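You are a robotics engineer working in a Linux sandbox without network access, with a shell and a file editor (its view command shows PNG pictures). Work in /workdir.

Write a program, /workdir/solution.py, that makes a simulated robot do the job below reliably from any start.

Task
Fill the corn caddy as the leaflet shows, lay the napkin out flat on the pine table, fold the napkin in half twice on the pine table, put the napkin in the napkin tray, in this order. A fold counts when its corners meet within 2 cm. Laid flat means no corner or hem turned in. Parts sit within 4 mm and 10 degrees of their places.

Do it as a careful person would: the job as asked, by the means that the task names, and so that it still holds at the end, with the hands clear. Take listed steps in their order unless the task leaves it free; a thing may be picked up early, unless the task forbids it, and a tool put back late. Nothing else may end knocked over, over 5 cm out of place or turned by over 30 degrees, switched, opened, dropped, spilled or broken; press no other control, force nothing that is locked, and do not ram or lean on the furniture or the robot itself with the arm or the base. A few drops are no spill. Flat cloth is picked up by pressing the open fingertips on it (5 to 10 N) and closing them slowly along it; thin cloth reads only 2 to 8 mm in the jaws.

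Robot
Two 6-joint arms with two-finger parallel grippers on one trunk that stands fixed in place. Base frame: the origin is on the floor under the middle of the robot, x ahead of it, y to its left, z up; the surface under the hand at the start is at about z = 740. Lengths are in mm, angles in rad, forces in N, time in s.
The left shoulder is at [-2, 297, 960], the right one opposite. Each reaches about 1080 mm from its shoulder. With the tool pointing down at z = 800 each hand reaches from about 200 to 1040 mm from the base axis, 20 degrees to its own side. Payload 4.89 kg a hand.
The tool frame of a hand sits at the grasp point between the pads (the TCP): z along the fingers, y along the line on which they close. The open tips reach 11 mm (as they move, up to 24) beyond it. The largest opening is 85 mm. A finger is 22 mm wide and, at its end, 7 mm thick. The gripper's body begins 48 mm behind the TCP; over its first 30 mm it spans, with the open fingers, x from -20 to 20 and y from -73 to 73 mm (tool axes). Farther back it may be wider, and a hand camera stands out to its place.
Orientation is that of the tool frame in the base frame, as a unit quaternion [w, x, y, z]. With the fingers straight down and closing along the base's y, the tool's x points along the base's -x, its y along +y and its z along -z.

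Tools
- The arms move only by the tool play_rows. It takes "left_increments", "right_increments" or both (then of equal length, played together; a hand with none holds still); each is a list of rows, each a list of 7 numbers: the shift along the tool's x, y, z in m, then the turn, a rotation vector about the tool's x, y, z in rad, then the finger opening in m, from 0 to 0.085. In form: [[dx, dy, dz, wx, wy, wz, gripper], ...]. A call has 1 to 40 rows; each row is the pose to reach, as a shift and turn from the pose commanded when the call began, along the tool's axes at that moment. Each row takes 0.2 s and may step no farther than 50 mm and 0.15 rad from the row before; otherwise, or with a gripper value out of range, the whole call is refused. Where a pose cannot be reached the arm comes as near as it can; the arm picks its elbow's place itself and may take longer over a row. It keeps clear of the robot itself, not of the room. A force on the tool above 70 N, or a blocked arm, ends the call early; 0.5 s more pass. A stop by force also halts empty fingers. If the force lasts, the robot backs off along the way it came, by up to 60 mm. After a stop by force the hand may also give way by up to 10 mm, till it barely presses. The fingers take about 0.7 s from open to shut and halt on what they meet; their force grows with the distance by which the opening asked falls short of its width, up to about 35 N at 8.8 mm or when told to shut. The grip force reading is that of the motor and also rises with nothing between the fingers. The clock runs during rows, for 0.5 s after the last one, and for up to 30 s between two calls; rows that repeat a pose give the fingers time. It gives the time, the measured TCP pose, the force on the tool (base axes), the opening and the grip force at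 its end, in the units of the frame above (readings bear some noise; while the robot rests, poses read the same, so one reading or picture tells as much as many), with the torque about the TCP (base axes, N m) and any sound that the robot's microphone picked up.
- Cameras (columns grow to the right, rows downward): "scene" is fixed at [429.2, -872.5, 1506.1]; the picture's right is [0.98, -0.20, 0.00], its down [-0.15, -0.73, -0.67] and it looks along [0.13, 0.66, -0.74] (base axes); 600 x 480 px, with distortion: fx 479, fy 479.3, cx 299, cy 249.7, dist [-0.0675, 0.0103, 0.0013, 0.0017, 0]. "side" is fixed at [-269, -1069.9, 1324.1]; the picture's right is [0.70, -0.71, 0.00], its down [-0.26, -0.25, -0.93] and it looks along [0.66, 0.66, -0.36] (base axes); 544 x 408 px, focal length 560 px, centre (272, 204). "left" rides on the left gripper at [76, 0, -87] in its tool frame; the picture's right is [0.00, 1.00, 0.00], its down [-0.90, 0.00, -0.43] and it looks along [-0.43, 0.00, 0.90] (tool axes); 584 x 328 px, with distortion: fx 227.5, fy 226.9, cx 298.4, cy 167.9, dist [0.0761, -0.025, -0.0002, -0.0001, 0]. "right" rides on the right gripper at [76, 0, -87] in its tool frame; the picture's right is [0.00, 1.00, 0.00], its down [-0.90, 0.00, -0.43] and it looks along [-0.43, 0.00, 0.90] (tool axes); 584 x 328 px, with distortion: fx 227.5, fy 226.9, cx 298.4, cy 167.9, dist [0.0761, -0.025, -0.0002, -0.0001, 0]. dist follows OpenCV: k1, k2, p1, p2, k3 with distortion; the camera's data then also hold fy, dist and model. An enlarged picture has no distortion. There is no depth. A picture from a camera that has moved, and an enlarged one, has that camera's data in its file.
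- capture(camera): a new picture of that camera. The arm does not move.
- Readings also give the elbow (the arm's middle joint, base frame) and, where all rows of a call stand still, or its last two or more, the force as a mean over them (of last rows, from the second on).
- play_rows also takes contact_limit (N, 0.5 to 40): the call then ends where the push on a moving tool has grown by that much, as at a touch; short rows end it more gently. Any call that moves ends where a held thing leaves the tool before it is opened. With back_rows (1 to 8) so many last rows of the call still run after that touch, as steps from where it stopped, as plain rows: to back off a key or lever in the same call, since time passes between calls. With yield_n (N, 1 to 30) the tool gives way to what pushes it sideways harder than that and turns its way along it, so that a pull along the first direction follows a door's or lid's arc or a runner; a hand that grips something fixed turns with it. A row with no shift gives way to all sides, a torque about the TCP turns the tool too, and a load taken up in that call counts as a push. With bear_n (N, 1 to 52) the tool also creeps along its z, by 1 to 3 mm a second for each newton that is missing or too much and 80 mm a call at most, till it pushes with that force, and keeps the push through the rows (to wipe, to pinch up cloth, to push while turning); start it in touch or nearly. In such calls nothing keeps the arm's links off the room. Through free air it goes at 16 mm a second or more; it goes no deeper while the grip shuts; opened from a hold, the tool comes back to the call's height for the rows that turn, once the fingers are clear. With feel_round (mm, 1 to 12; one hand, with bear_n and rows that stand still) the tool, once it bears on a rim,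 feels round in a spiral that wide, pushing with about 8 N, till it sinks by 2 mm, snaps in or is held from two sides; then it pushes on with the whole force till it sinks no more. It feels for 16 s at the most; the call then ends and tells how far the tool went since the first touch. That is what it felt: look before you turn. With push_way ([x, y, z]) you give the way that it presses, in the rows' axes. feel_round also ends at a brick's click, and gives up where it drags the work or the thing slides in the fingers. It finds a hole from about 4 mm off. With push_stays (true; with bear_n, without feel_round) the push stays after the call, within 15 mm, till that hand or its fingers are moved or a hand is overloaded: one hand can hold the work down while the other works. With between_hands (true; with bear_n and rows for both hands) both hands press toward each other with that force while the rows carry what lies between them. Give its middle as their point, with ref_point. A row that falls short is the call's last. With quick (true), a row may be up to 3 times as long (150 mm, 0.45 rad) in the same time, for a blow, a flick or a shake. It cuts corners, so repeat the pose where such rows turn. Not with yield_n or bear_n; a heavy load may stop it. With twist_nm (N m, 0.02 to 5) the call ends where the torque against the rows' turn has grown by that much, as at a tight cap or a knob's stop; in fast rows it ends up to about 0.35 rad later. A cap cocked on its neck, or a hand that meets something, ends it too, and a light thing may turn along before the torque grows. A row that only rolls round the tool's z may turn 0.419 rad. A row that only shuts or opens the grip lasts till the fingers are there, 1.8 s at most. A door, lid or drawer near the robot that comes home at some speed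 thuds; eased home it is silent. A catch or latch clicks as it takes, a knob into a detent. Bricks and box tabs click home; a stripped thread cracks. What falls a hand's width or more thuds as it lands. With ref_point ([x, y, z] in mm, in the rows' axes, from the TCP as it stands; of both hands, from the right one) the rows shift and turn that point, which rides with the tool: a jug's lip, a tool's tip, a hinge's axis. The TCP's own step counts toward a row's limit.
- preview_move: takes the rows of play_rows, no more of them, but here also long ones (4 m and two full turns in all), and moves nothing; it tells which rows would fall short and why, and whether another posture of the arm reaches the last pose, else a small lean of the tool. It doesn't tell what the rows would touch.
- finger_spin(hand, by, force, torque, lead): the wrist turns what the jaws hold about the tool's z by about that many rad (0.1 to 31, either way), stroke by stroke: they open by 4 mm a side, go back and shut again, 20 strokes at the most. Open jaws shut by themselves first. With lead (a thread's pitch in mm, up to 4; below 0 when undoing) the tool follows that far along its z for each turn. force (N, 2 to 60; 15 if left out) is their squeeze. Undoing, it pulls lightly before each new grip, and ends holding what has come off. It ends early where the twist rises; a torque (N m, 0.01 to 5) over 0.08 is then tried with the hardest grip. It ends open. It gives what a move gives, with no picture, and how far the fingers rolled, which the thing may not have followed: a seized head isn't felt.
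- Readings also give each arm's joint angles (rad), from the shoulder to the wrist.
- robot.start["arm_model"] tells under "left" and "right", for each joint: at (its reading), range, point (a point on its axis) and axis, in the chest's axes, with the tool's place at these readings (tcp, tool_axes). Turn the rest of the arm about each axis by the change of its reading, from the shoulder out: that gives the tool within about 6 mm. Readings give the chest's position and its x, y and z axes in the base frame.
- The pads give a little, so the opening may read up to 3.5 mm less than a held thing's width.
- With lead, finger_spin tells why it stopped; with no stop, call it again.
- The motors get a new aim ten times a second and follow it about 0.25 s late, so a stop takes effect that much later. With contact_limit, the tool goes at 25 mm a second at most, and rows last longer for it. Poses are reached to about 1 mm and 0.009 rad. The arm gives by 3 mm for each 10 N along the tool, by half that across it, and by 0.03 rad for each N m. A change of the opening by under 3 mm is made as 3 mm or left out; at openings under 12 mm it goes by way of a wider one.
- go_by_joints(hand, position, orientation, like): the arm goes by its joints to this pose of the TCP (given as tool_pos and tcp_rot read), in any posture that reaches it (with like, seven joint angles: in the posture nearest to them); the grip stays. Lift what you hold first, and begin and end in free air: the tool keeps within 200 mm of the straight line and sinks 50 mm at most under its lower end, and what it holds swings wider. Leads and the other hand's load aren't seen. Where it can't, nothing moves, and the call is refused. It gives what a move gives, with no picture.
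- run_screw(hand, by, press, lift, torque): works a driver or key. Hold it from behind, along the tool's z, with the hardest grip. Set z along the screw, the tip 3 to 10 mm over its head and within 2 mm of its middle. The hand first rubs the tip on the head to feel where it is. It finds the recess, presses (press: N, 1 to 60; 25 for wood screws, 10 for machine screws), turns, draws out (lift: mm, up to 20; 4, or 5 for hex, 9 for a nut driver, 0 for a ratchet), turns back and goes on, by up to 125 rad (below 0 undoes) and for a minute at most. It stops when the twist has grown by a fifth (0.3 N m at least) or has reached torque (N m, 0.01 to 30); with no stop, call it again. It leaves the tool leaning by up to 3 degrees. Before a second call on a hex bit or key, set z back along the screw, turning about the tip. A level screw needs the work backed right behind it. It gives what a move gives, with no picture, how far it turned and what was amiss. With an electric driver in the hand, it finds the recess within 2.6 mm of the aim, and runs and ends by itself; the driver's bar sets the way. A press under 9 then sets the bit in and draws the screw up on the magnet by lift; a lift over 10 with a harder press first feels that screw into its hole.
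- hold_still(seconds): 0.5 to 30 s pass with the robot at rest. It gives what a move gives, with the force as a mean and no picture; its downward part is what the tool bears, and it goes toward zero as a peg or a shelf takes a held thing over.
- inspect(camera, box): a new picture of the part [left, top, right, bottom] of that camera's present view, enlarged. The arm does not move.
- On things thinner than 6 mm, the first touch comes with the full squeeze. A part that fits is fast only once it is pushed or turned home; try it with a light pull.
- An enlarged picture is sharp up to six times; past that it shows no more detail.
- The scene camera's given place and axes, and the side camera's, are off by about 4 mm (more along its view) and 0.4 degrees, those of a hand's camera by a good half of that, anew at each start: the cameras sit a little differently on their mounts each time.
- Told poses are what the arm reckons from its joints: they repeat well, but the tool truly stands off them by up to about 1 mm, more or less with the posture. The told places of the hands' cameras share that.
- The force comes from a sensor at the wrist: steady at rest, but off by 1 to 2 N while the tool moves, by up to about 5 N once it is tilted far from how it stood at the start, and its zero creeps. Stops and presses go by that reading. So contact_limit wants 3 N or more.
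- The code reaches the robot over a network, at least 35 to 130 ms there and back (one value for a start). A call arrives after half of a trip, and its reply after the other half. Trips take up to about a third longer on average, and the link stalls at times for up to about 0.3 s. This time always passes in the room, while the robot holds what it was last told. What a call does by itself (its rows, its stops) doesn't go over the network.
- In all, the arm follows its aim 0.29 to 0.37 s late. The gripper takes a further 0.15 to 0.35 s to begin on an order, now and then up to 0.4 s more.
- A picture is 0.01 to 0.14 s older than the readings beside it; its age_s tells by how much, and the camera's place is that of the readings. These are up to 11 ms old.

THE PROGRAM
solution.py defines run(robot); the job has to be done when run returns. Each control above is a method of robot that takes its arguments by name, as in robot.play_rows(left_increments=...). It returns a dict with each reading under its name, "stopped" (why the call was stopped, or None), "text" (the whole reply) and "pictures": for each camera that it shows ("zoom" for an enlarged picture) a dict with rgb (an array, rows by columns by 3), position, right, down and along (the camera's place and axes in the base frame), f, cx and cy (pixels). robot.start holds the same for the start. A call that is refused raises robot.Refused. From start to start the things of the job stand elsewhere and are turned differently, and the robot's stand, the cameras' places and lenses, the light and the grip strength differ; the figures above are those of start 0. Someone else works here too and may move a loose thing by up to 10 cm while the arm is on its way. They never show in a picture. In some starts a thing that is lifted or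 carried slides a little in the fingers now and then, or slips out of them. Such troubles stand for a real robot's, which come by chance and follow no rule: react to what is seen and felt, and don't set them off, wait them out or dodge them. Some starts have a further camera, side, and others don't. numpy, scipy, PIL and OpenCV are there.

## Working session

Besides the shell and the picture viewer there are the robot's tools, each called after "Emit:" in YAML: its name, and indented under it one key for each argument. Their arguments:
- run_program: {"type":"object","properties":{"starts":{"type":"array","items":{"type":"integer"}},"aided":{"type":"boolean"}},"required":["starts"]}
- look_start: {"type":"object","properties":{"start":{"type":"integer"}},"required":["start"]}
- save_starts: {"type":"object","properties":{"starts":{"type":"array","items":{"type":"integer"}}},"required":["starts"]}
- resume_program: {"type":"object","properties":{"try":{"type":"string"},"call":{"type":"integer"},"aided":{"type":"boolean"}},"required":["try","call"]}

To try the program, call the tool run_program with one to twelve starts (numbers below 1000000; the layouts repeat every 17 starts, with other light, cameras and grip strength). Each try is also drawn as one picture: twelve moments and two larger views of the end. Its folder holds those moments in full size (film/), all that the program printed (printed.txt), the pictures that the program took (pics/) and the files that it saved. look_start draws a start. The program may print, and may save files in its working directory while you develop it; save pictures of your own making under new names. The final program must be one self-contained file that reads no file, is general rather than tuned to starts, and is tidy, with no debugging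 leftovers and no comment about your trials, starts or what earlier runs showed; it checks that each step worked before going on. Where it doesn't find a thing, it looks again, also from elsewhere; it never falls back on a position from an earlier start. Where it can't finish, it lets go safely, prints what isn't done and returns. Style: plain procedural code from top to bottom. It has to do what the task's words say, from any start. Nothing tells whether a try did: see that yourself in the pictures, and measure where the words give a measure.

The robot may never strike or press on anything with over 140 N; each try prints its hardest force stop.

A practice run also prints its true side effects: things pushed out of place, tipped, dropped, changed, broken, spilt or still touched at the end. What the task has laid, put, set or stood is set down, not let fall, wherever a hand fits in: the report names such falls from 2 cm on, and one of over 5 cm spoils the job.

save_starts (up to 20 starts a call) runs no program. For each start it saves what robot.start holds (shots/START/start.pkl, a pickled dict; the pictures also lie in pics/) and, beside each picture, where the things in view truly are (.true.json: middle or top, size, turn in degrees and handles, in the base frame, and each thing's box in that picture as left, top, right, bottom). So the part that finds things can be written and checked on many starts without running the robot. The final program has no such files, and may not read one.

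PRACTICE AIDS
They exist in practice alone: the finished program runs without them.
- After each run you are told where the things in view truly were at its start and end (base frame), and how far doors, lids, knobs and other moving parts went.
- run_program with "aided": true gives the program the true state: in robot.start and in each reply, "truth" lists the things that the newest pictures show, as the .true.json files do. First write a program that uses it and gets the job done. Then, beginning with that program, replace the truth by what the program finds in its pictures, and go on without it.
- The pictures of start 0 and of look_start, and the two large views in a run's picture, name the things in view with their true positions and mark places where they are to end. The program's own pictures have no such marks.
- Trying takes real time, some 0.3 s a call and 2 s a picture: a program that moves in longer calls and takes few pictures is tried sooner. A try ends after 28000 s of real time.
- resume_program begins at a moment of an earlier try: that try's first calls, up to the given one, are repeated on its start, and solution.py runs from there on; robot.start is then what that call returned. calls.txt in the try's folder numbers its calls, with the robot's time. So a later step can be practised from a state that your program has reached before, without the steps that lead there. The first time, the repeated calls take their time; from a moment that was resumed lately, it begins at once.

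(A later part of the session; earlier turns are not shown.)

Emit:
run_program:
  starts: [0,2,3,6,7,8,10,11,12,13,14,16]
  aided: true

```text
start 0: the program ran to its end; ended at 81 s after 37 calls; force stops 0; side effects: none; picture: runs/008_start0/film.png
truly, at the start (base frame, mm): corn caddy middle [457.0, -394.0, 756.0], turned -80.0 degrees; salt shaker middle [637.0, -401.0, 784.0], turned -165.0 degrees; chili shaker middle [744.0, -370.0, 772.0], turned 136.0 degrees; lavender shaker middle [703.0, -433.0, 784.0], turned -21.0 degrees; butter cup middle [595.0, -543.0, 760.0], turned -45.0 degrees; butter cup lid middle [684.0, -265.0, 764.0], turned 136.0 degrees; corn holder middle [783.0, -440.0, 749.0], turned 35.0 degrees; corn holder middle [624.0, -292.0, 761.0], turned 129.0 degrees; napkin middle [598.0, -34.0, 761.0], its own corners [[598.0, -128.0, 741.0], [509.0, -51.0, 741.0], [674.0, 66.0, 742.0], [656.0, -24.0, 777.0]], 22% lying open; pine table top [748.0, -240.0, 740.0], turned 90.0 degrees; napkin tray top [516.0, 309.0, 746.0], turned -96.0 degrees; seasoning board middle [643.0, -370.0, 758.0], turned -90.0 degrees; napkin tray middle [516.0, 309.0, 755.0], turned -96.0 degrees
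truly, at the end (base frame, mm): corn caddy middle [457.0, -394.0, 756.0], turned -80.0 degrees; salt shaker middle [637.0, -401.0, 784.0], turned -165.0 degrees; chili shaker middle [744.0, -370.0, 772.0], turned 136.0 degrees; lavender shaker middle [703.0, -433.0, 784.0], turned -21.0 degrees; butter cup middle [595.0, -543.0, 760.0], turned -45.0 degrees; butter cup lid middle [684.0, -265.0, 764.0], turned 136.0 degrees; corn holder middle [783.0, -440.0, 749.0], turned 35.0 degrees; corn holder middle [624.0, -292.0, 761.0], turned 129.0 degrees; napkin middle [644.0, -67.0, 746.0], its own corners [[501.0, -219.0, 741.0], [593.0, 85.0, 741.0], [834.0, -89.0, 748.0], [727.0, -122.0, 741.0]], 52% lying open; pine table top [748.0, -240.0, 740.0], turned 90.0 degrees; napkin tray top [516.0, 309.0, 746.0], turned -96.0 degrees; napkin tray middle [516.0, 309.0, 755.0], turned -96.0 degrees

start 2: the program ran to its end; ended at 92 s after 34 calls; force stops 0; side effects: none; picture: runs/008_start2/film.png
truly, at the start (base frame, mm): corn caddy middle [462.0, -391.0, 756.0], turned -82.0 degrees; salt shaker middle [621.0, -593.0, 772.0], turned 46.0 degrees; chili shaker middle [593.0, -480.0, 784.0], turned 62.0 degrees; lavender shaker middle [707.0, -560.0, 772.0], turned 18.0 degrees; butter cup middle [605.0, -403.0, 772.0], turned 66.0 degrees; butter cup lid middle [683.0, -328.0, 764.0], turned -88.0 degrees; corn holder middle [699.0, -492.0, 761.0], turned 121.0 degrees; corn holder middle [553.0, -552.0, 749.0], turned -88.0 degrees; napkin middle [646.0, -129.0, 761.0], its own corners [[636.0, -254.0, 741.0], [584.0, -163.0, 741.0], [700.0, -27.0, 742.0], [650.0, -105.0, 784.0]], 22% lying open; pine table top [748.0, -290.0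, 740.0], turned 90.0 degrees; napkin tray top [514.0, 229.0, 746.0], turned -94.0 degrees; seasoning board middle [643.0, -420.0, 758.0], turned -90.0 degrees; napkin tray middle [514.0, 229.0, 755.0], turned -94.0 degrees
truly, at the end (base frame, mm): corn caddy middle [462.0, -391.0, 756.0], turned -82.0 degrees; salt shaker middle [621.0, -593.0, 772.0], turned 46.0 degrees; chili shaker middle [593.0, -480.0, 784.0], turned 62.0 degrees; lavender shaker middle [707.0, -560.0, 772.0], turned 18.0 degrees; butter cup middle [605.0, -403.0, 772.0], turned 66.0 degrees; butter cup lid middle [683.0, -328.0, 764.0], turned -88.0 degrees; corn holder middle [699.0, -492.0, 761.0], turned 121.0 degrees; corn holder middle [553.0, -552.0, 749.0], turned -88.0 degrees; napkin middle [605.0, -93.0, 742.0], its own corners [[435.0, -277.0, 741.0], [432.0, 63.0, 748.0], [775.0, 83.0, 741.0], [787.0, -245.0, 741.0]], 93% lying open; pine table top [748.0, -290.0, 740.0], turned 90.0 degrees; napkin tray top [514.0, 229.0, 746.0], turned -94.0 degrees; napkin tray middle [514.0, 229.0, 755.0], turned -94.0 degrees

start 3: the program ran to its end; ended at 131 s after 39 calls; force stops 0; side effects: none; picture: runs/008_start3/film.png
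truly, at the start (base frame, mm): corn caddy middle [456.0, -397.0, 756.0], turned -91.0 degrees; salt shaker middle [674.0, -576.0, 757.0], turned 177.0 degrees; chili shaker middle [750.0, -474.0, 772.0], turned -11.0 degrees; lavender shaker middle [596.0, -561.0, 772.0], turned 15.0 degrees; butter cup middle [702.0, -383.0, 772.0], turned 4.0 degrees; butter cup lid middle [598.0, -371.0, 764.0], turned -93.0 degrees; corn holder middle [666.0, -323.0, 761.0], turned 38.0 degrees; corn holder middle [633.0, -320.0, 761.0], turned -23.0 degrees; napkin middle [586.0, -90.0, 761.0], its own corners [[578.0, -178.0, 741.0], [508.0, -97.0, 741.0], [652.0, 10.0, 741.0], [605.0, -73.0, 793.0]], 22% lying open; pine table top [748.0, -290.0, 740.0], turned 90.0 degrees; napkin tray top [521.0, 263.0, 746.0], turned -92.0 degrees; napkin tray middle [521.0, 263.0, 755.0], turned -92.0 degrees; seasoning board middle [632.0, -408.0, 758.0], turned -93.0 degrees
truly, at the end (base frame, mm): corn caddy middle [456.0, -397.0, 756.0], turned -91.0 degrees; salt shaker middle [674.0, -576.0, 757.0], turned 177.0 degrees; chili shaker middle [750.0, -474.0, 772.0], turned -11.0 degrees; lavender shaker middle [596.0, -561.0, 772.0], turned 15.0 degrees; butter cup middle [702.0, -383.0, 772.0], turned 4.0 degrees; butter cup lid middle [598.0, -371.0, 764.0], turned -93.0 degrees; corn holder middle [666.0, -323.0, 761.0], turned 38.0 degrees; corn holder middle [633.0, -320.0, 761.0], turned -23.0 degrees; napkin middle [546.0, -216.0, 748.0], its own corners [[757.0, -253.0, 741.0], [497.0, -285.0, 749.0], [318.0, -247.0, 756.0], [516.0, -226.0, 741.0]], 35% lying open; pine table top [748.0, -290.0, 740.0], turned 90.0 degrees; napkin tray top [521.0, 263.0, 746.0],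 turned -92.0 degrees; napkin tray middle [521.0, 263.0, 755.0], turned -92.0 degrees

start 6: the program ran to its end; ended at 103 s after 39 calls; force stops 0; side effects: none; picture: runs/008_start6/film.png
truly, at the start (base frame, mm): corn caddy middle [451.0, -397.0, 756.0], turned -90.0 degrees; salt shaker middle [656.0, -258.0, 784.0], turned -19.0 degrees; chili shaker middle [723.0, -317.0, 772.0], turned 26.0 degrees; lavender shaker middle [750.0, -404.0, 772.0], turned -144.0 degrees; butter cup middle [662.0, -544.0, 760.0], turned 94.0 degrees; butter cup lid middle [593.0, -319.0, 764.0], turned -93.0 degrees; corn holder middle [586.0, -385.0, 761.0], turned 107.0 degrees; corn holder middle [671.0, -318.0, 761.0], turned -155.0 degrees; napkin middle [597.0, -68.0, 762.0], its own corners [[567.0, -167.0, 741.0], [513.0, -74.0, 741.0], [678.0, -2.0, 745.0], [604.0, -77.0, 802.0]], 22% lying open; pine table top [748.0, -240.0, 740.0], turned 90.0 degrees; napkin tray top [507.0, 288.0, 746.0], turned -81.0 degrees; seasoning board middle [628.0, -357.0, 758.0], turned -93.0 degrees; napkin tray middle [507.0, 288.0, 755.0], turned -81.0 degrees
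truly, at the end (base frame, mm): corn caddy middle [451.0, -397.0, 756.0], turned -90.0 degrees; salt shaker middle [656.0, -258.0, 784.0], turned -19.0 degrees; chili shaker middle [723.0, -317.0, 772.0], turned 26.0 degrees; lavender shaker middle [750.0, -404.0, 772.0], turned -144.0 degrees; butter cup middle [662.0, -544.0, 760.0], turned 94.0 degrees; butter cup lid middle [593.0, -319.0, 764.0], turned -93.0 degrees; corn holder middle [586.0, -385.0, 761.0], turned 107.0 degrees; corn holder middle [671.0, -318.0, 761.0], turned -155.0 degrees; napkin middle [582.0, -191.0, 754.0], its own corners [[523.0, -213.0, 742.0], [536.0, -157.0, 741.0], [469.0, -188.0, 743.0], [740.0, -196.0, 751.0]], 30% lying open; pine table top [748.0, -240.0, 740.0], turned 90.0 degrees; napkin tray top [507.0, 288.0, 746.0], turned -81.0 degrees; napkin tray middle [507.0, 288.0, 755.0], turned -81.0 degrees

start 7: the program ran to its end; ended at 94 s after 39 calls; force stops 0; side effects: none; picture: runs/008_start7/film.png
truly, at the start (base frame, mm): corn caddy middle [497.0, -351.0, 756.0], turned -95.0 degrees; salt shaker middle [735.0, -291.0, 784.0], turned -165.0 degrees; chili shaker middle [582.0, -479.0, 757.0], turned -91.0 degrees; lavender shaker middle [813.0, -413.0, 772.0], turned -62.0 degrees; butter cup middle [657.0, -406.0, 772.0], turned -90.0 degrees; butter cup lid middle [657.0, -334.0, 764.0], turned -90.0 degrees; corn holder middle [685.0, -537.0, 749.0], turned 82.0 degrees; corn holder middle [787.0, -295.0, 749.0], turned -23.0 degrees; napkin middle [669.0, -66.0, 761.0], its own corners [[677.0, -168.0, 741.0], [585.0, -100.0, 741.0], [731.0, 40.0, 741.0], [752.0, -67.0, 747.0]], 23% lying open; pine table top [798.0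, -240.0, 740.0], turned 90.0 degrees; napkin tray top [552.0, 272.0, 746.0], turned -95.0 degrees; napkin tray middle [552.0, 272.0, 755.0], turned -95.0 degrees; seasoning board middle [693.0, -370.0, 758.0], turned -90.0 degrees
truly, at the end (base frame, mm): corn caddy middle [497.0, -351.0, 756.0], turned -95.0 degrees; salt shaker middle [735.0, -291.0, 784.0], turned -165.0 degrees; chili shaker middle [582.0, -479.0, 757.0], turned -91.0 degrees; lavender shaker middle [813.0, -413.0, 772.0], turned -62.0 degrees; butter cup middle [657.0, -406.0, 772.0], turned -90.0 degrees; butter cup lid middle [657.0, -334.0, 764.0], turned -90.0 degrees; corn holder middle [685.0, -537.0, 749.0], turned 82.0 degrees; corn holder middle [787.0, -295.0, 749.0], turned -23.0 degrees; napkin middle [830.0, -104.0, 757.0], its own corners [[830.0, -208.0, 741.0], [827.0, -26.0, 752.0], [786.0, 50.0, 741.0], [876.0, -224.0, 741.0]], 22% lying open; pine table top [798.0, -240.0, 740.0], turned 90.0 degrees; napkin tray top [552.0, 272.0, 746.0], turned -95.0 degrees; napkin tray middle [552.0, 272.0, 755.0], turned -95.0 degrees

start 8: the program ran to its end; ended at 101 s after 37 calls; force stops 0; side effects: none; picture: runs/008_start8/film.png
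truly, at the start (base frame, mm): corn caddy middle [472.0, -400.0, 756.0], turned -92.0 degrees; salt shaker middle [608.0, -372.0, 784.0], turned -64.0 degrees; chili shaker middle [602.0, -594.0, 757.0], turned -179.0 degrees; lavender shaker middle [754.0, -399.0, 772.0], turned 116.0 degrees; butter cup middle [607.0, -456.0, 772.0], turned -90.0 degrees; butter cup lid middle [719.0, -579.0, 752.0], turned 63.0 degrees; corn holder middle [667.0, -368.0, 761.0], turned 153.0 degrees; corn holder middle [744.0, -470.0, 749.0], turned 127.0 degrees; napkin middle [567.0, -50.0, 760.0], its own corners [[557.0, -134.0, 741.0], [492.0, -54.0, 741.0], [646.0, 49.0, 742.0], [585.0, -38.0, 793.0]], 23% lying open; pine table top [748.0, -290.0, 740.0], turned 90.0 degrees; napkin tray top [535.0, 238.0, 746.0], turned -67.0 degrees; seasoning board middle [643.0, -420.0, 758.0], turned -90.0 degrees; napkin tray middle [535.0, 238.0, 755.0], turned -67.0 degrees
truly, at the end (base frame, mm): corn caddy middle [472.0, -400.0, 756.0], turned -92.0 degrees; salt shaker middle [608.0, -372.0, 784.0], turned -64.0 degrees; chili shaker middle [602.0, -594.0, 757.0], turned -179.0 degrees; lavender shaker middle [754.0, -399.0, 772.0], turned 116.0 degrees; butter cup middle [607.0, -456.0, 772.0], turned -90.0 degrees; butter cup lid middle [719.0, -579.0, 752.0], turned 63.0 degrees; corn holder middle [665.0, -367.0, 761.0], turned 153.0 degrees; corn holder middle [744.0, -470.0, 749.0], turned 127.0 degrees; napkin middle [532.0, -88.0, 744.0], its own corners [[713.0, -258.0, 741.0], [426.0, -225.0, 741.0], [375.0, 57.0, 741.0], [658.0, 75.0, 741.0]], 81% lying open; pine table top [748.0, -290.0, 740.0], turned 90.0 degrees; napkin tray top [535.0, 238.0, 746.0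], turned -67.0 degrees; napkin tray middle [535.0, 238.0, 755.0], turned -67.0 degrees

start 10: the program ran to its end; ended at 111 s after 39 calls; force stops 0; side effects: none; picture: runs/008_start10/film.png
truly, at the start (base frame, mm): corn caddy middle [369.0, -424.0, 756.0], turned -89.0 degrees; salt shaker middle [605.0, -366.0, 784.0], turned 150.0 degrees; chili shaker middle [678.0, -463.0, 772.0], turned -117.0 degrees; lavender shaker middle [599.0, -581.0, 757.0], turned 6.0 degrees; butter cup middle [552.0, -458.0, 772.0], turned 149.0 degrees; butter cup lid middle [502.0, -385.0, 764.0], turned -84.0 degrees; corn holder middle [462.0, -602.0, 749.0], turned 146.0 degrees; corn holder middle [563.0, -562.0, 749.0], turned 127.0 degrees; napkin middle [580.0, -84.0, 763.0], its own corners [[577.0, -181.0, 741.0], [503.0, -107.0, 741.0], [643.0, 3.0, 741.0], [589.0, -79.0, 803.0]], 22% lying open; pine table top [648.0, -290.0, 740.0], turned 90.0 degrees; napkin tray top [435.0, 234.0, 746.0], turned -71.0 degrees; seasoning board middle [542.0, -417.0, 758.0], turned -84.0 degrees; napkin tray middle [435.0, 234.0, 755.0], turned -71.0 degrees
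truly, at the end (base frame, mm): corn caddy middle [369.0, -424.0, 756.0], turned -89.0 degrees; salt shaker middle [605.0, -366.0, 784.0], turned 150.0 degrees; chili shaker middle [678.0, -463.0, 772.0], turned -117.0 degrees; lavender shaker middle [599.0, -581.0, 757.0], turned 6.0 degrees; butter cup middle [552.0, -458.0, 772.0], turned 149.0 degrees; butter cup lid middle [502.0, -385.0, 764.0], turned -84.0 degrees; corn holder middle [462.0, -602.0, 749.0], turned 146.0 degrees; corn holder middle [563.0, -562.0, 749.0], turned 127.0 degrees; napkin middle [485.0, 48.0, 755.0], its own corners [[646.0, -10.0, 741.0], [428.0, 40.0, 741.0], [413.0, 69.0, 753.0], [652.0, 17.0, 770.0]], 27% lying open; pine table top [648.0, -290.0, 740.0], turned 90.0 degrees; napkin tray top [435.0, 234.0, 746.0], turned -71.0 degrees; napkin tray middle [435.0, 234.0, 755.0], turned -71.0 degrees

start 11: the program ran to its end; ended at 105 s after 40 calls; force stops 0; side effects: none; picture: runs/008_start11/film.png
truly, at the start (base frame, mm): corn caddy middle [318.0, -331.0, 756.0], turned -94.0 degrees; salt shaker middle [531.0, -254.0, 784.0], turned -120.0 degrees; chili shaker middle [612.0, -430.0, 757.0], turned 89.0 degrees; lavender shaker middle [621.0, -239.0, 772.0], turned -121.0 degrees; butter cup middle [464.0, -509.0, 760.0], turned 149.0 degrees; butter cup lid middle [447.0, -366.0, 764.0], turned -73.0 degrees; corn holder middle [664.0, -298.0, 749.0], turned 21.0 degrees; corn holder middle [520.0, -413.0, 761.0], turned -135.0 degrees; napkin middle [439.0, 38.0, 761.0], its own corners [[450.0, -60.0, 741.0], [362.0, 9.0, 741.0], [498.0, 124.0, 741.0], [488.0, 30.0, 796.0]], 24% lying open; pine table top [598.0, -190.0, 740.0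], turned 90.0 degrees; napkin tray top [349.0, 335.0, 746.0], turned -83.0 degrees; seasoning board middle [491.0, -327.0, 758.0], turned -92.0 degrees; caddy leaflet middle [808.0, -222.0, 873.0], turned -86.0 degrees; blue t-shirt middle [588.0, -816.0, 768.0], its own corners (two of the hem, then the upper outer ends) [[525.0, -798.0, 742.0], [554.0, -885.0, 742.0], [584.0, -912.0, 741.0], [544.0, -733.0, 741.0]], the middle of its top edge [688.0, -837.0, 742.0], 20% lying open
truly, at the end (base frame, mm): corn caddy middle [318.0, -331.0, 756.0], turned -94.0 degrees; salt shaker middle [531.0, -254.0, 784.0], turned -120.0 degrees; chili shaker middle [612.0, -430.0, 757.0], turned 89.0 degrees; lavender shaker middle [621.0, -239.0, 772.0], turned -121.0 degrees; butter cup middle [464.0, -509.0, 760.0], turned 149.0 degrees; butter cup lid middle [447.0, -366.0, 764.0], turned -73.0 degrees; corn holder middle [664.0, -298.0, 749.0], turned 21.0 degrees; corn holder middle [522.0, -412.0, 761.0], turned -135.0 degrees; napkin middle [340.0, -23.0, 746.0], its own corners [[266.0, 176.0, 741.0], [362.0, -157.0, 748.0], [231.0, 11.0, 741.0], [552.0, 29.0, 745.0]], 48% lying open; pine table top [598.0, -190.0, 740.0], turned 90.0 degrees; napkin tray top [349.0, 335.0, 746.0], turned -83.0 degrees; napkin tray middle [349.0, 335.0, 755.0], turned -83.0 degrees

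start 12: the program ran to its end; ended at 111 s after 46 calls; force stops 0; side effects: none; picture: runs/008_start12/film.png
truly, at the start (base frame, mm): corn caddy middle [443.0, -436.0, 756.0], turned -91.0 degrees; salt shaker middle [755.0, -520.0, 772.0], turned -110.0 degrees; chili shaker middle [747.0, -326.0, 772.0], turned -155.0 degrees; lavender shaker middle [649.0, -314.0, 784.0], turned 10.0 degrees; butter cup middle [673.0, -515.0, 772.0], turned 60.0 degrees; butter cup lid middle [759.0, -394.0, 752.0], turned -75.0 degrees; corn holder middle [549.0, -490.0, 749.0], turned -2.0 degrees; corn holder middle [703.0, -448.0, 761.0], turned 104.0 degrees; napkin middle [639.0, -51.0, 761.0], its own corners [[621.0, -141.0, 741.0], [557.0, -45.0, 741.0], [719.0, 14.0, 741.0], [663.0, -45.0, 782.0]], 22% lying open; pine table top [748.0, -290.0, 740.0], turned 90.0 degrees; napkin tray top [537.0, 252.0, 746.0], turned -90.0 degrees; seasoning board middle [643.0, -420.0, 758.0], turned -90.0 degrees; napkin tray middle [537.0, 252.0, 755.0], turned -90.0 degrees
truly, at the end (base frame, mm): corn caddy middle [443.0, -436.0, 756.0], turned -91.0 degrees; salt shaker middle [755.0, -520.0, 772.0], turned -110.0 degrees; chili shaker middle [747.0, -326.0, 772.0], turned -155.0 degrees; lavender shaker middle [649.0, -314.0, 784.0], turned 10.0 degrees; butter cup middle [673.0, -515.0, 772.0], turned 60.0 degrees; butter cup lid middle [759.0, -394.0, 752.0], turned -75.0 degrees; corn holder middle [549.0, -490.0, 749.0], turned -2.0 degrees; corn holder middle [703.0, -448.0, 761.0], turned 104.0 degrees; napkin middle [682.0, -127.0, 757.0], its own corners [[766.0, -195.0, 741.0], [736.0, -211.0, 741.0], [651.0, -12.0, 749.0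], [659.0, -158.0, 779.0]], 20% lying open; pine table top [748.0, -290.0, 740.0], turned 90.0 degrees; napkin tray top [537.0, 252.0, 746.0], turned -90.0 degrees; napkin tray middle [537.0, 252.0, 755.0], turned -90.0 degrees

start 13: the program ran to its end; ended at 104 s after 38 calls; force stops 0; side effects: none; picture: runs/008_start13/film.png
truly, at the start (base frame, mm): corn caddy middle [356.0, -407.0, 756.0], turned -84.0 degrees; salt shaker middle [560.0, -371.0, 784.0], turned -120.0 degrees; chili shaker middle [591.0, -501.0, 784.0], turned 148.0 degrees; lavender shaker middle [504.0, -457.0, 784.0], turned 128.0 degrees; butter cup middle [673.0, -355.0, 760.0], turned 153.0 degrees; butter cup lid middle [656.0, -441.0, 752.0], turned -14.0 degrees; corn holder middle [547.0, -555.0, 749.0], turned 71.0 degrees; corn holder middle [485.0, -355.0, 761.0], turned -56.0 degrees; napkin middle [518.0, -53.0, 762.0], its own corners [[496.0, -134.0, 741.0], [435.0, -51.0, 741.0], [605.0, 16.0, 741.0], [528.0, -65.0, 801.0]], 22% lying open; pine table top [648.0, -290.0, 740.0], turned 90.0 degrees; napkin tray top [436.0, 259.0, 746.0], turned -90.0 degrees; seasoning board middle [527.0, -409.0, 758.0], turned -91.0 degrees; napkin tray middle [436.0, 259.0, 755.0], turned -90.0 degrees
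truly, at the end (base frame, mm): corn caddy middle [356.0, -407.0, 756.0], turned -84.0 degrees; salt shaker middle [560.0, -371.0, 784.0], turned -120.0 degrees; chili shaker middle [591.0, -501.0, 784.0], turned 148.0 degrees; lavender shaker middle [504.0, -457.0, 784.0], turned 128.0 degrees; butter cup middle [673.0, -355.0, 760.0], turned 153.0 degrees; butter cup lid middle [656.0, -441.0, 752.0], turned -14.0 degrees; corn holder middle [547.0, -555.0, 749.0], turned 71.0 degrees; corn holder middle [485.0, -355.0, 761.0], turned -56.0 degrees; napkin middle [441.0, -240.0, 751.0], its own corners [[363.0, -250.0, 742.0], [415.0, -211.0, 741.0], [605.0, -240.0, 741.0], [587.0, -287.0, 752.0]], 35% lying open; pine table top [648.0, -290.0, 740.0], turned 90.0 degrees; napkin tray top [436.0, 259.0, 746.0], turned -90.0 degrees; napkin tray middle [436.0, 259.0, 755.0], turned -90.0 degrees

start 14: the program ran to its end; ended at 97 s after 36 calls; force stops 0; side effects: none; picture: runs/008_start14/film.png
truly, at the start (base frame, mm): corn caddy middle [348.0, -305.0, 756.0], turned -85.0 degrees; salt shaker middle [538.0, -462.0, 772.0], turned -68.0 degrees; chili shaker middle [674.0, -233.0, 772.0], turned 150.0 degrees; lavender shaker middle [495.0, -272.0, 784.0], turned 7.0 degrees; butter cup middle [564.0, -353.0, 772.0], turned 122.0 degrees; butter cup lid middle [678.0, -393.0, 752.0], turned 172.0 degrees; corn holder middle [597.0, -267.0, 761.0], turned -16.0 degrees; corn holder middle [460.0, -381.0, 751.0], turned 16.0 degrees; napkin middle [558.0, 48.0, 759.0], its own corners [[532.0, -73.0, 741.0], [474.0, 31.0, 741.0], [631.0, 128.0, 741.0], [570.0, 65.0, 791.0]], 23% lying open; pine table top [648.0, -190.0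, 740.0], turned 90.0 degrees; napkin tray top [388.0, 362.0, 746.0], turned -88.0 degrees; seasoning board middle [551.0, -317.0, 758.0], turned -92.0 degrees; caddy leaflet middle [868.0, -239.0, 873.0], turned -90.0 degrees; napkin tray middle [388.0, 362.0, 755.0], turned -88.0 degrees
truly, at the end (base frame, mm): corn caddy middle [348.0, -305.0, 756.0], turned -85.0 degrees; salt shaker middle [538.0, -462.0, 772.0], turned -68.0 degrees; chili shaker middle [674.0, -233.0, 772.0], turned 150.0 degrees; lavender shaker middle [495.0, -272.0, 784.0], turned 7.0 degrees; butter cup middle [564.0, -353.0, 772.0], turned 122.0 degrees; butter cup lid middle [678.0, -393.0, 752.0], turned 172.0 degrees; corn holder middle [597.0, -267.0, 761.0], turned -16.0 degrees; corn holder middle [460.0, -381.0, 751.0], turned 16.0 degrees; napkin middle [538.0, -128.0, 749.0], its own corners [[302.0, -180.0, 741.0], [652.0, -198.0, 741.0], [627.0, -1.0, 741.0], [608.0, -203.0, 741.0]], 36% lying open; pine table top [648.0, -190.0, 740.0], turned 90.0 degrees; napkin tray top [388.0, 362.0, 746.0], turned -88.0 degrees; napkin tray middle [388.0, 362.0, 755.0], turned -88.0 degrees

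start 16: the program ran to its end; ended at 96 s after 39 calls; force stops 0; side effects: none; picture: runs/008_start16/film.png
truly, at the start (base frame, mm): corn caddy middle [394.0, -413.0, 756.0], turned -86.0 degrees; salt shaker middle [685.0, -452.0, 772.0], turned -47.0 degrees; chili shaker middle [535.0, -577.0, 772.0], turned -37.0 degrees; lavender shaker middle [566.0, -461.0, 784.0], turned 82.0 degrees; butter cup middle [720.0, -371.0, 760.0], turned 39.0 degrees; butter cup lid middle [535.0, -362.0, 764.0], turned 133.0 degrees; corn holder middle [627.0, -307.0, 761.0], turned -101.0 degrees; corn holder middle [610.0, -452.0, 761.0], turned -175.0 degrees; napkin middle [498.0, -70.0, 762.0], its own corners [[470.0, -162.0, 741.0], [439.0, -85.0, 741.0], [588.0, -22.0, 742.0], [530.0, -66.0, 787.0]], 22% lying open; pine table top [698.0, -290.0, 740.0], turned 90.0 degrees; napkin tray top [442.0, 249.0, 746.0], turned -85.0 degrees; seasoning board middle [593.0, -417.0, 758.0], turned -92.0 degrees; napkin tray middle [442.0, 249.0, 755.0], turned -85.0 degrees
truly, at the end (base frame, mm): corn caddy middle [394.0, -413.0, 756.0], turned -86.0 degrees; salt shaker middle [685.0, -452.0, 772.0], turned -47.0 degrees; chili shaker middle [535.0, -577.0, 772.0], turned -37.0 degrees; lavender shaker middle [566.0, -461.0, 784.0], turned 82.0 degrees; butter cup middle [720.0, -371.0, 760.0], turned 39.0 degrees; butter cup lid middle [535.0, -362.0, 764.0], turned 133.0 degrees; corn holder middle [627.0, -307.0, 761.0], turned -101.0 degrees; corn holder middle [610.0, -452.0, 761.0], turned -175.0 degrees; napkin middle [504.0, 63.0, 753.0], its own corners [[388.0, 128.0, 753.0], [468.0, 15.0, 741.0], [409.0, 112.0, 751.0],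 [724.0, 87.0, 764.0]], 28% lying open; pine table top [698.0, -290.0, 740.0], turned 90.0 degrees; napkin tray top [442.0, 251.0, 746.0], turned -85.0 degrees; napkin tray middle [442.0, 251.0, 755.0], turned -85.0 degrees
```

```bash
cd /workdir; ls; ls dev; ls runs | tail -30
```

```text
dev
pics
runs
shots
solution.py
start0
v
base0.py
cam.py
cloth.py
e1.py
e2.py
e3.py
e4.py
e5.py
kin.py
last.sh
mont.py
prim.py
t.py
t2.py
002_start0
003_start0
004_start0
004_start1
004_start2
004_start3
006_start0
006_start1
006_start2
006_start3
006_start4
006_start5
006_start6
006_start7
006_start8
006_start9
007_start4
008_start0
008_start10
008_start11
008_start12
008_start13
008_start14
008_start16
008_start2
008_start3
008_start6
008_start7
008_start8
```

```bash
cd /workdir; cat dev/base0.py dev/cam.py dev/prim.py
```

```text
import numpy as np, cv2, time
from scipy.spatial.transform import Rotation as Rot
S={}
def call(name,**k):
    r=getattr(S['robot'],name)(**k)
    if 'left_tool_pos' in r: S['r']=r
    if 'truth' in r: S['truth']=r['truth']
    if r.get('stopped'): print('  stopped:',name,r['stopped'])
    return r
def init(robot):
    S['robot']=robot; S['r']=robot.start; S['truth']=robot.start.get('truth')
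    S['grip']={h:min(85,robot.start[h+'_width']) for h in ('left','right')}
    for h in S['grip']:
        if S['grip'][h]<15: S['grip'][h]=0
def pose(h):
    r=S['r']; w,x,y,z=r[h+'_tcp_rot']
    return np.array(r[h+'_tool_pos'],float),Rot.from_quat([x,y,z,w]).as_matrix()
def down(yaw=0,tilt=0,side=0):
    return Rot.from_euler('z',yaw,degrees=True).as_matrix()@np.diag([-1.,1,-1])@Rot.from_euler('y',-tilt,degrees=True).as_matrix()@Rot.from_euler('x',side,degrees=True).as_matrix()
def move(step=40,turn=0.13,nmin=1,**k):
    goals={h:k.pop(h) for h in ('left','right') if h in k}
    plan={};n=nmin
    for h,g in goals.items():
        p0,R0=pose(h); p=p0 if g[0] is None else np.array(g[0],float); R=R0 if len(g)<2 or g[1] is None else g[1]
        w=Rot.from_matrix(R0.T@R).as_rotvec(); g0=S['grip'][h]; g1=g[2] if len(g)>2 else g0
        plan[h]=(R0.T@(p-p0)/1000,w,g0,g1); S['grip'][h]=g1
        n=max(n,int(np.ceil(np.linalg.norm(p-p0)/step)),int(np.ceil(np.linalg.norm(w)/turn)))
    n=min(n,40)
    for h,(d,w,g0,g1) in plan.items():
        k[h+'_increments']=[[*map(float,d*i/n),*map(float,w*i/n),float(g0+(g1-g0)*i/n)/1000] for i in range(1,n+1)]
    return call('play_rows',**k)
def truth(name):
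    return [t for t in S['truth'] if t['name']==name]
def snap(c): return call('capture',camera=c)['pictures'][c]
def zoom(c,box): return call('inspect',camera=c,box=[int(b) for b in box])['pictures']['zoom']
def st(h,tag=''):
    r=S['r']; print(tag,'t',r['clock'],h,r[h+'_tool_pos'],'F',r[h+'_force'],'w',r[h+'_width'],'gf',r[h+'_gripper_force'])
def glide(segs,step=48,turn=0.14,**k):
    """segs: list of dicts hand->(p,R,g), optional 'n'."""
    hands=sorted({h for s in segs for h in s if h!='n'})
    cur={h:(*pose(h),S['grip'][h]) for h in hands}; track=[]
    for s in segs:
        n=s.get('n',1); nxt=dict(cur)
        for h in hands:
            if h in s:
                g=list(s[h])+[None]*3
                nxt[h]=tuple(c if v is None else np.array(v,float) for c,v in zip(cur[h],g))
            n=max(n,int(np.ceil(np.linalg.norm(nxt[h][0]-cur[h][0])/step)),int(np.ceil(Rot.from_matrix(cur[h][1].T@nxt[h][1]).magnitude()/turn)))
        for i in range(1,n+1):
            f=i/n
            track.append({h:(cur[h][0]+(nxt[h][0]-cur[h][0])*f,cur[h][1]@Rot.from_rotvec(Rot.from_matrix(cur[h][1].T@nxt[h][1]).as_rotvec()*f).as_matrix(),cur[h][2]+(nxt[h][2]-cur[h][2])*f) for h in hands})
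        cur=nxt
    for a in range(0,len(track),40):
        kk=dict(k)
        for h in hands:
            p0,R0=pose(h)
            kk[h+'_increments']=[[*map(float,R0.T@(t[h][0]-p0)/1000),*map(float,Rot.from_matrix(R0.T@t[h][1]).as_rotvec()),float(t[h][2])/1000] for t in track[a:a+40]]
            S['grip'][h]=float(track[a:a+40][-1][h][2])
        r=call('play_rows',**kk)
        if r['stopped']: break
    return r
def fast(segs,step=100,turn=0.3,**k): return glide(segs,step,turn,quick=True,**k)
STARTS={(600,0):0,(555,78):1,(560,-1):2,(560,20):3,(554,83):4,(547,122):5,(558,54):6,(553,91):7,(556,72):8,(640,119):9,(560,8):10,(560,4):11,(561,15):12,(560,-8):13,(643,106):14,(557,60):15,(620,-22):16}
def startno(robot):
    p=robot.start['left_tool_pos']
    return STARTS[min(STARTS,key=lambda k:np.hypot(k[0]-p[0],k[1]-p[1]))]
import json
LOG=[]
def log(*a):
    open('log.txt','a').write('%.1f '%S['r']['clock']+' '.join(map(str,a))+'\n')
def corners(): return np.array(truth('napkin')[0]['own_corners'])
def shot(c,tag=''):
    p=snap(c); n=truth('napkin')
    if n: log('PIC',c,tag,json.dumps(n[0]['own_corners']),n[0]['lies_open'],json.dumps([S['r'][h+'_tool_pos'] for h in ('left','right')]),[S['r'][h+'_width'] for h in ('left','right')])
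    return p
_call=call
def call(name,**k):
    r=getattr(S['robot'],name)(**k)
    if 'left_tool_pos' in r: S['r']=r
    if 'truth' in r: S['truth']=r['truth']
    if r.get('stopped'): log('stopped',name,r['stopped'][:90])
    return r
TABLE = 740.0
def lens(pic):
    K = np.array([[pic['f'], 0, pic['cx']], [0, pic.get('fy', pic['f']), pic['cy']], [0, 0, 1.0]])
    return K, np.array(pic.get('dist', [0.0] * 5), float), np.array([pic['right'], pic['down'], pic['along']], float)
def project(pic, pts):
    K, d, A = lens(pic)
    c = (np.asarray(pts, float) - pic['position']) @ A.T
    z = np.maximum(c[..., 2], 1e-3)
    x, y = c[..., 0] / z, c[..., 1] / z
    r2 = np.minimum(x * x + y * y, 3.0)
    k = 1 + d[0] * r2 + d[1] * r2 * r2
    u = x * k + 2 * d[2] * x * y + d[3] * (r2 + 2 * x * x)
    v = y * k + d[2] * (r2 + 2 * y * y) + 2 * d[3] * x * y
    return np.stack([K[0, 0] * u + K[0, 2], K[1, 1] * v + K[1, 2]], -1)
def rays(pic, px):
    K, d, A = lens(pic)
    n = cv2.undistortPoints(np.asarray(px, float).reshape(-1, 1, 2), K, d).reshape(-1, 2)
    v = np.c_[n, np.ones(len(n))] @ A
    return v / np.linalg.norm(v, axis=1, keepdims=True)
def on_plane(pic, px, z):
    v = rays(pic, px)
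    return pic['position'] + v * ((z - pic['position'][2]) / v[:, 2])[:, None]
def logs(pic, blur=0.8):
    return np.log(cv2.GaussianBlur(pic['rgb'].astype(np.float32), (0, 0), blur) + 4)
def cloth_mask(pic):
    L = logs(pic)
    bg, rg = L[..., 2] - L[..., 1], L[..., 0] - L[..., 1]
    lit = L[..., 0] > np.percentile(L[..., 0], 70) - 1.0
    bg0, rg0 = np.median(bg[lit]), np.median(rg[lit])
    pale = (bg - bg0 > 0.17) & (L[..., 0] > np.median(L[..., 0][lit]) - 1.3)
    red = (rg - rg0 > 0.55) & (bg - bg0 > 0.05)
    m = cv2.morphologyEx((pale | red).astype(np.uint8), cv2.MORPH_OPEN, np.ones((3, 3)))
    n, lab = cv2.connectedComponents(m)
    k, rl, st, cen = cv2.connectedComponentsWithStats(red.astype(np.uint8))
    votes = np.bincount(lab[cen[1:, 1].astype(int), cen[1:, 0].astype(int)], minlength=n); votes[0] = 0
    from scipy import ndimage
    return ndimage.binary_fill_holes(lab == votes.argmax()) & (votes.max() > 3)
def unit(v): v=np.asarray(v,float); return v/np.linalg.norm(v)
def ang(v): return np.degrees(np.arctan2(v[1],v[0]))
def vec(a): return np.array([np.cos(np.radians(a)),np.sin(np.radians(a))])
def pair(c,a,s,z,g=None,n=1,lean=0):
    """both hands on a line through c; a = heading of the line's normal; left hand at +90 deg from it"""
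    u=vec(a+90)
    return {'left':([*(c+u*s/2),z],down(a-90,lean),g),'right':([*(c-u*s/2),z],down(a+90,lean),g),'n':n}
def info(tag):
    r=S['r']; log(tag,[r[h+'_tool_pos'] for h in ('left','right')],[r[h+'_width'] for h in ('left','right')],[r[h+'_force'] for h in ('left','right')])
def pinch2(p,q,w=30,lean=0):
    if p[1]<q[1]: p,q=q,p
    a=ang(p-q)-90; c=(p+q)/2; s=np.linalg.norm(p-q)
    fast([pair(c,a,s+40,900,w,lean=lean),pair(c,a,s,800,w,lean=lean),pair(c,a,s,769,w,2,lean=lean)])
    glide([{'left':(None,),'right':(None,)},{'left':(None,None,0),'right':(None,None,0),'n':5}],bear_n=7); info('pinch')
    return c,a,s
def look(X,Y,tag):
    fast([{'left':([X+20,Y,1030],down(0,-10),85),'right':([X-60,Y-380,950],down(0),85)}])
    return shot('left',tag)
```

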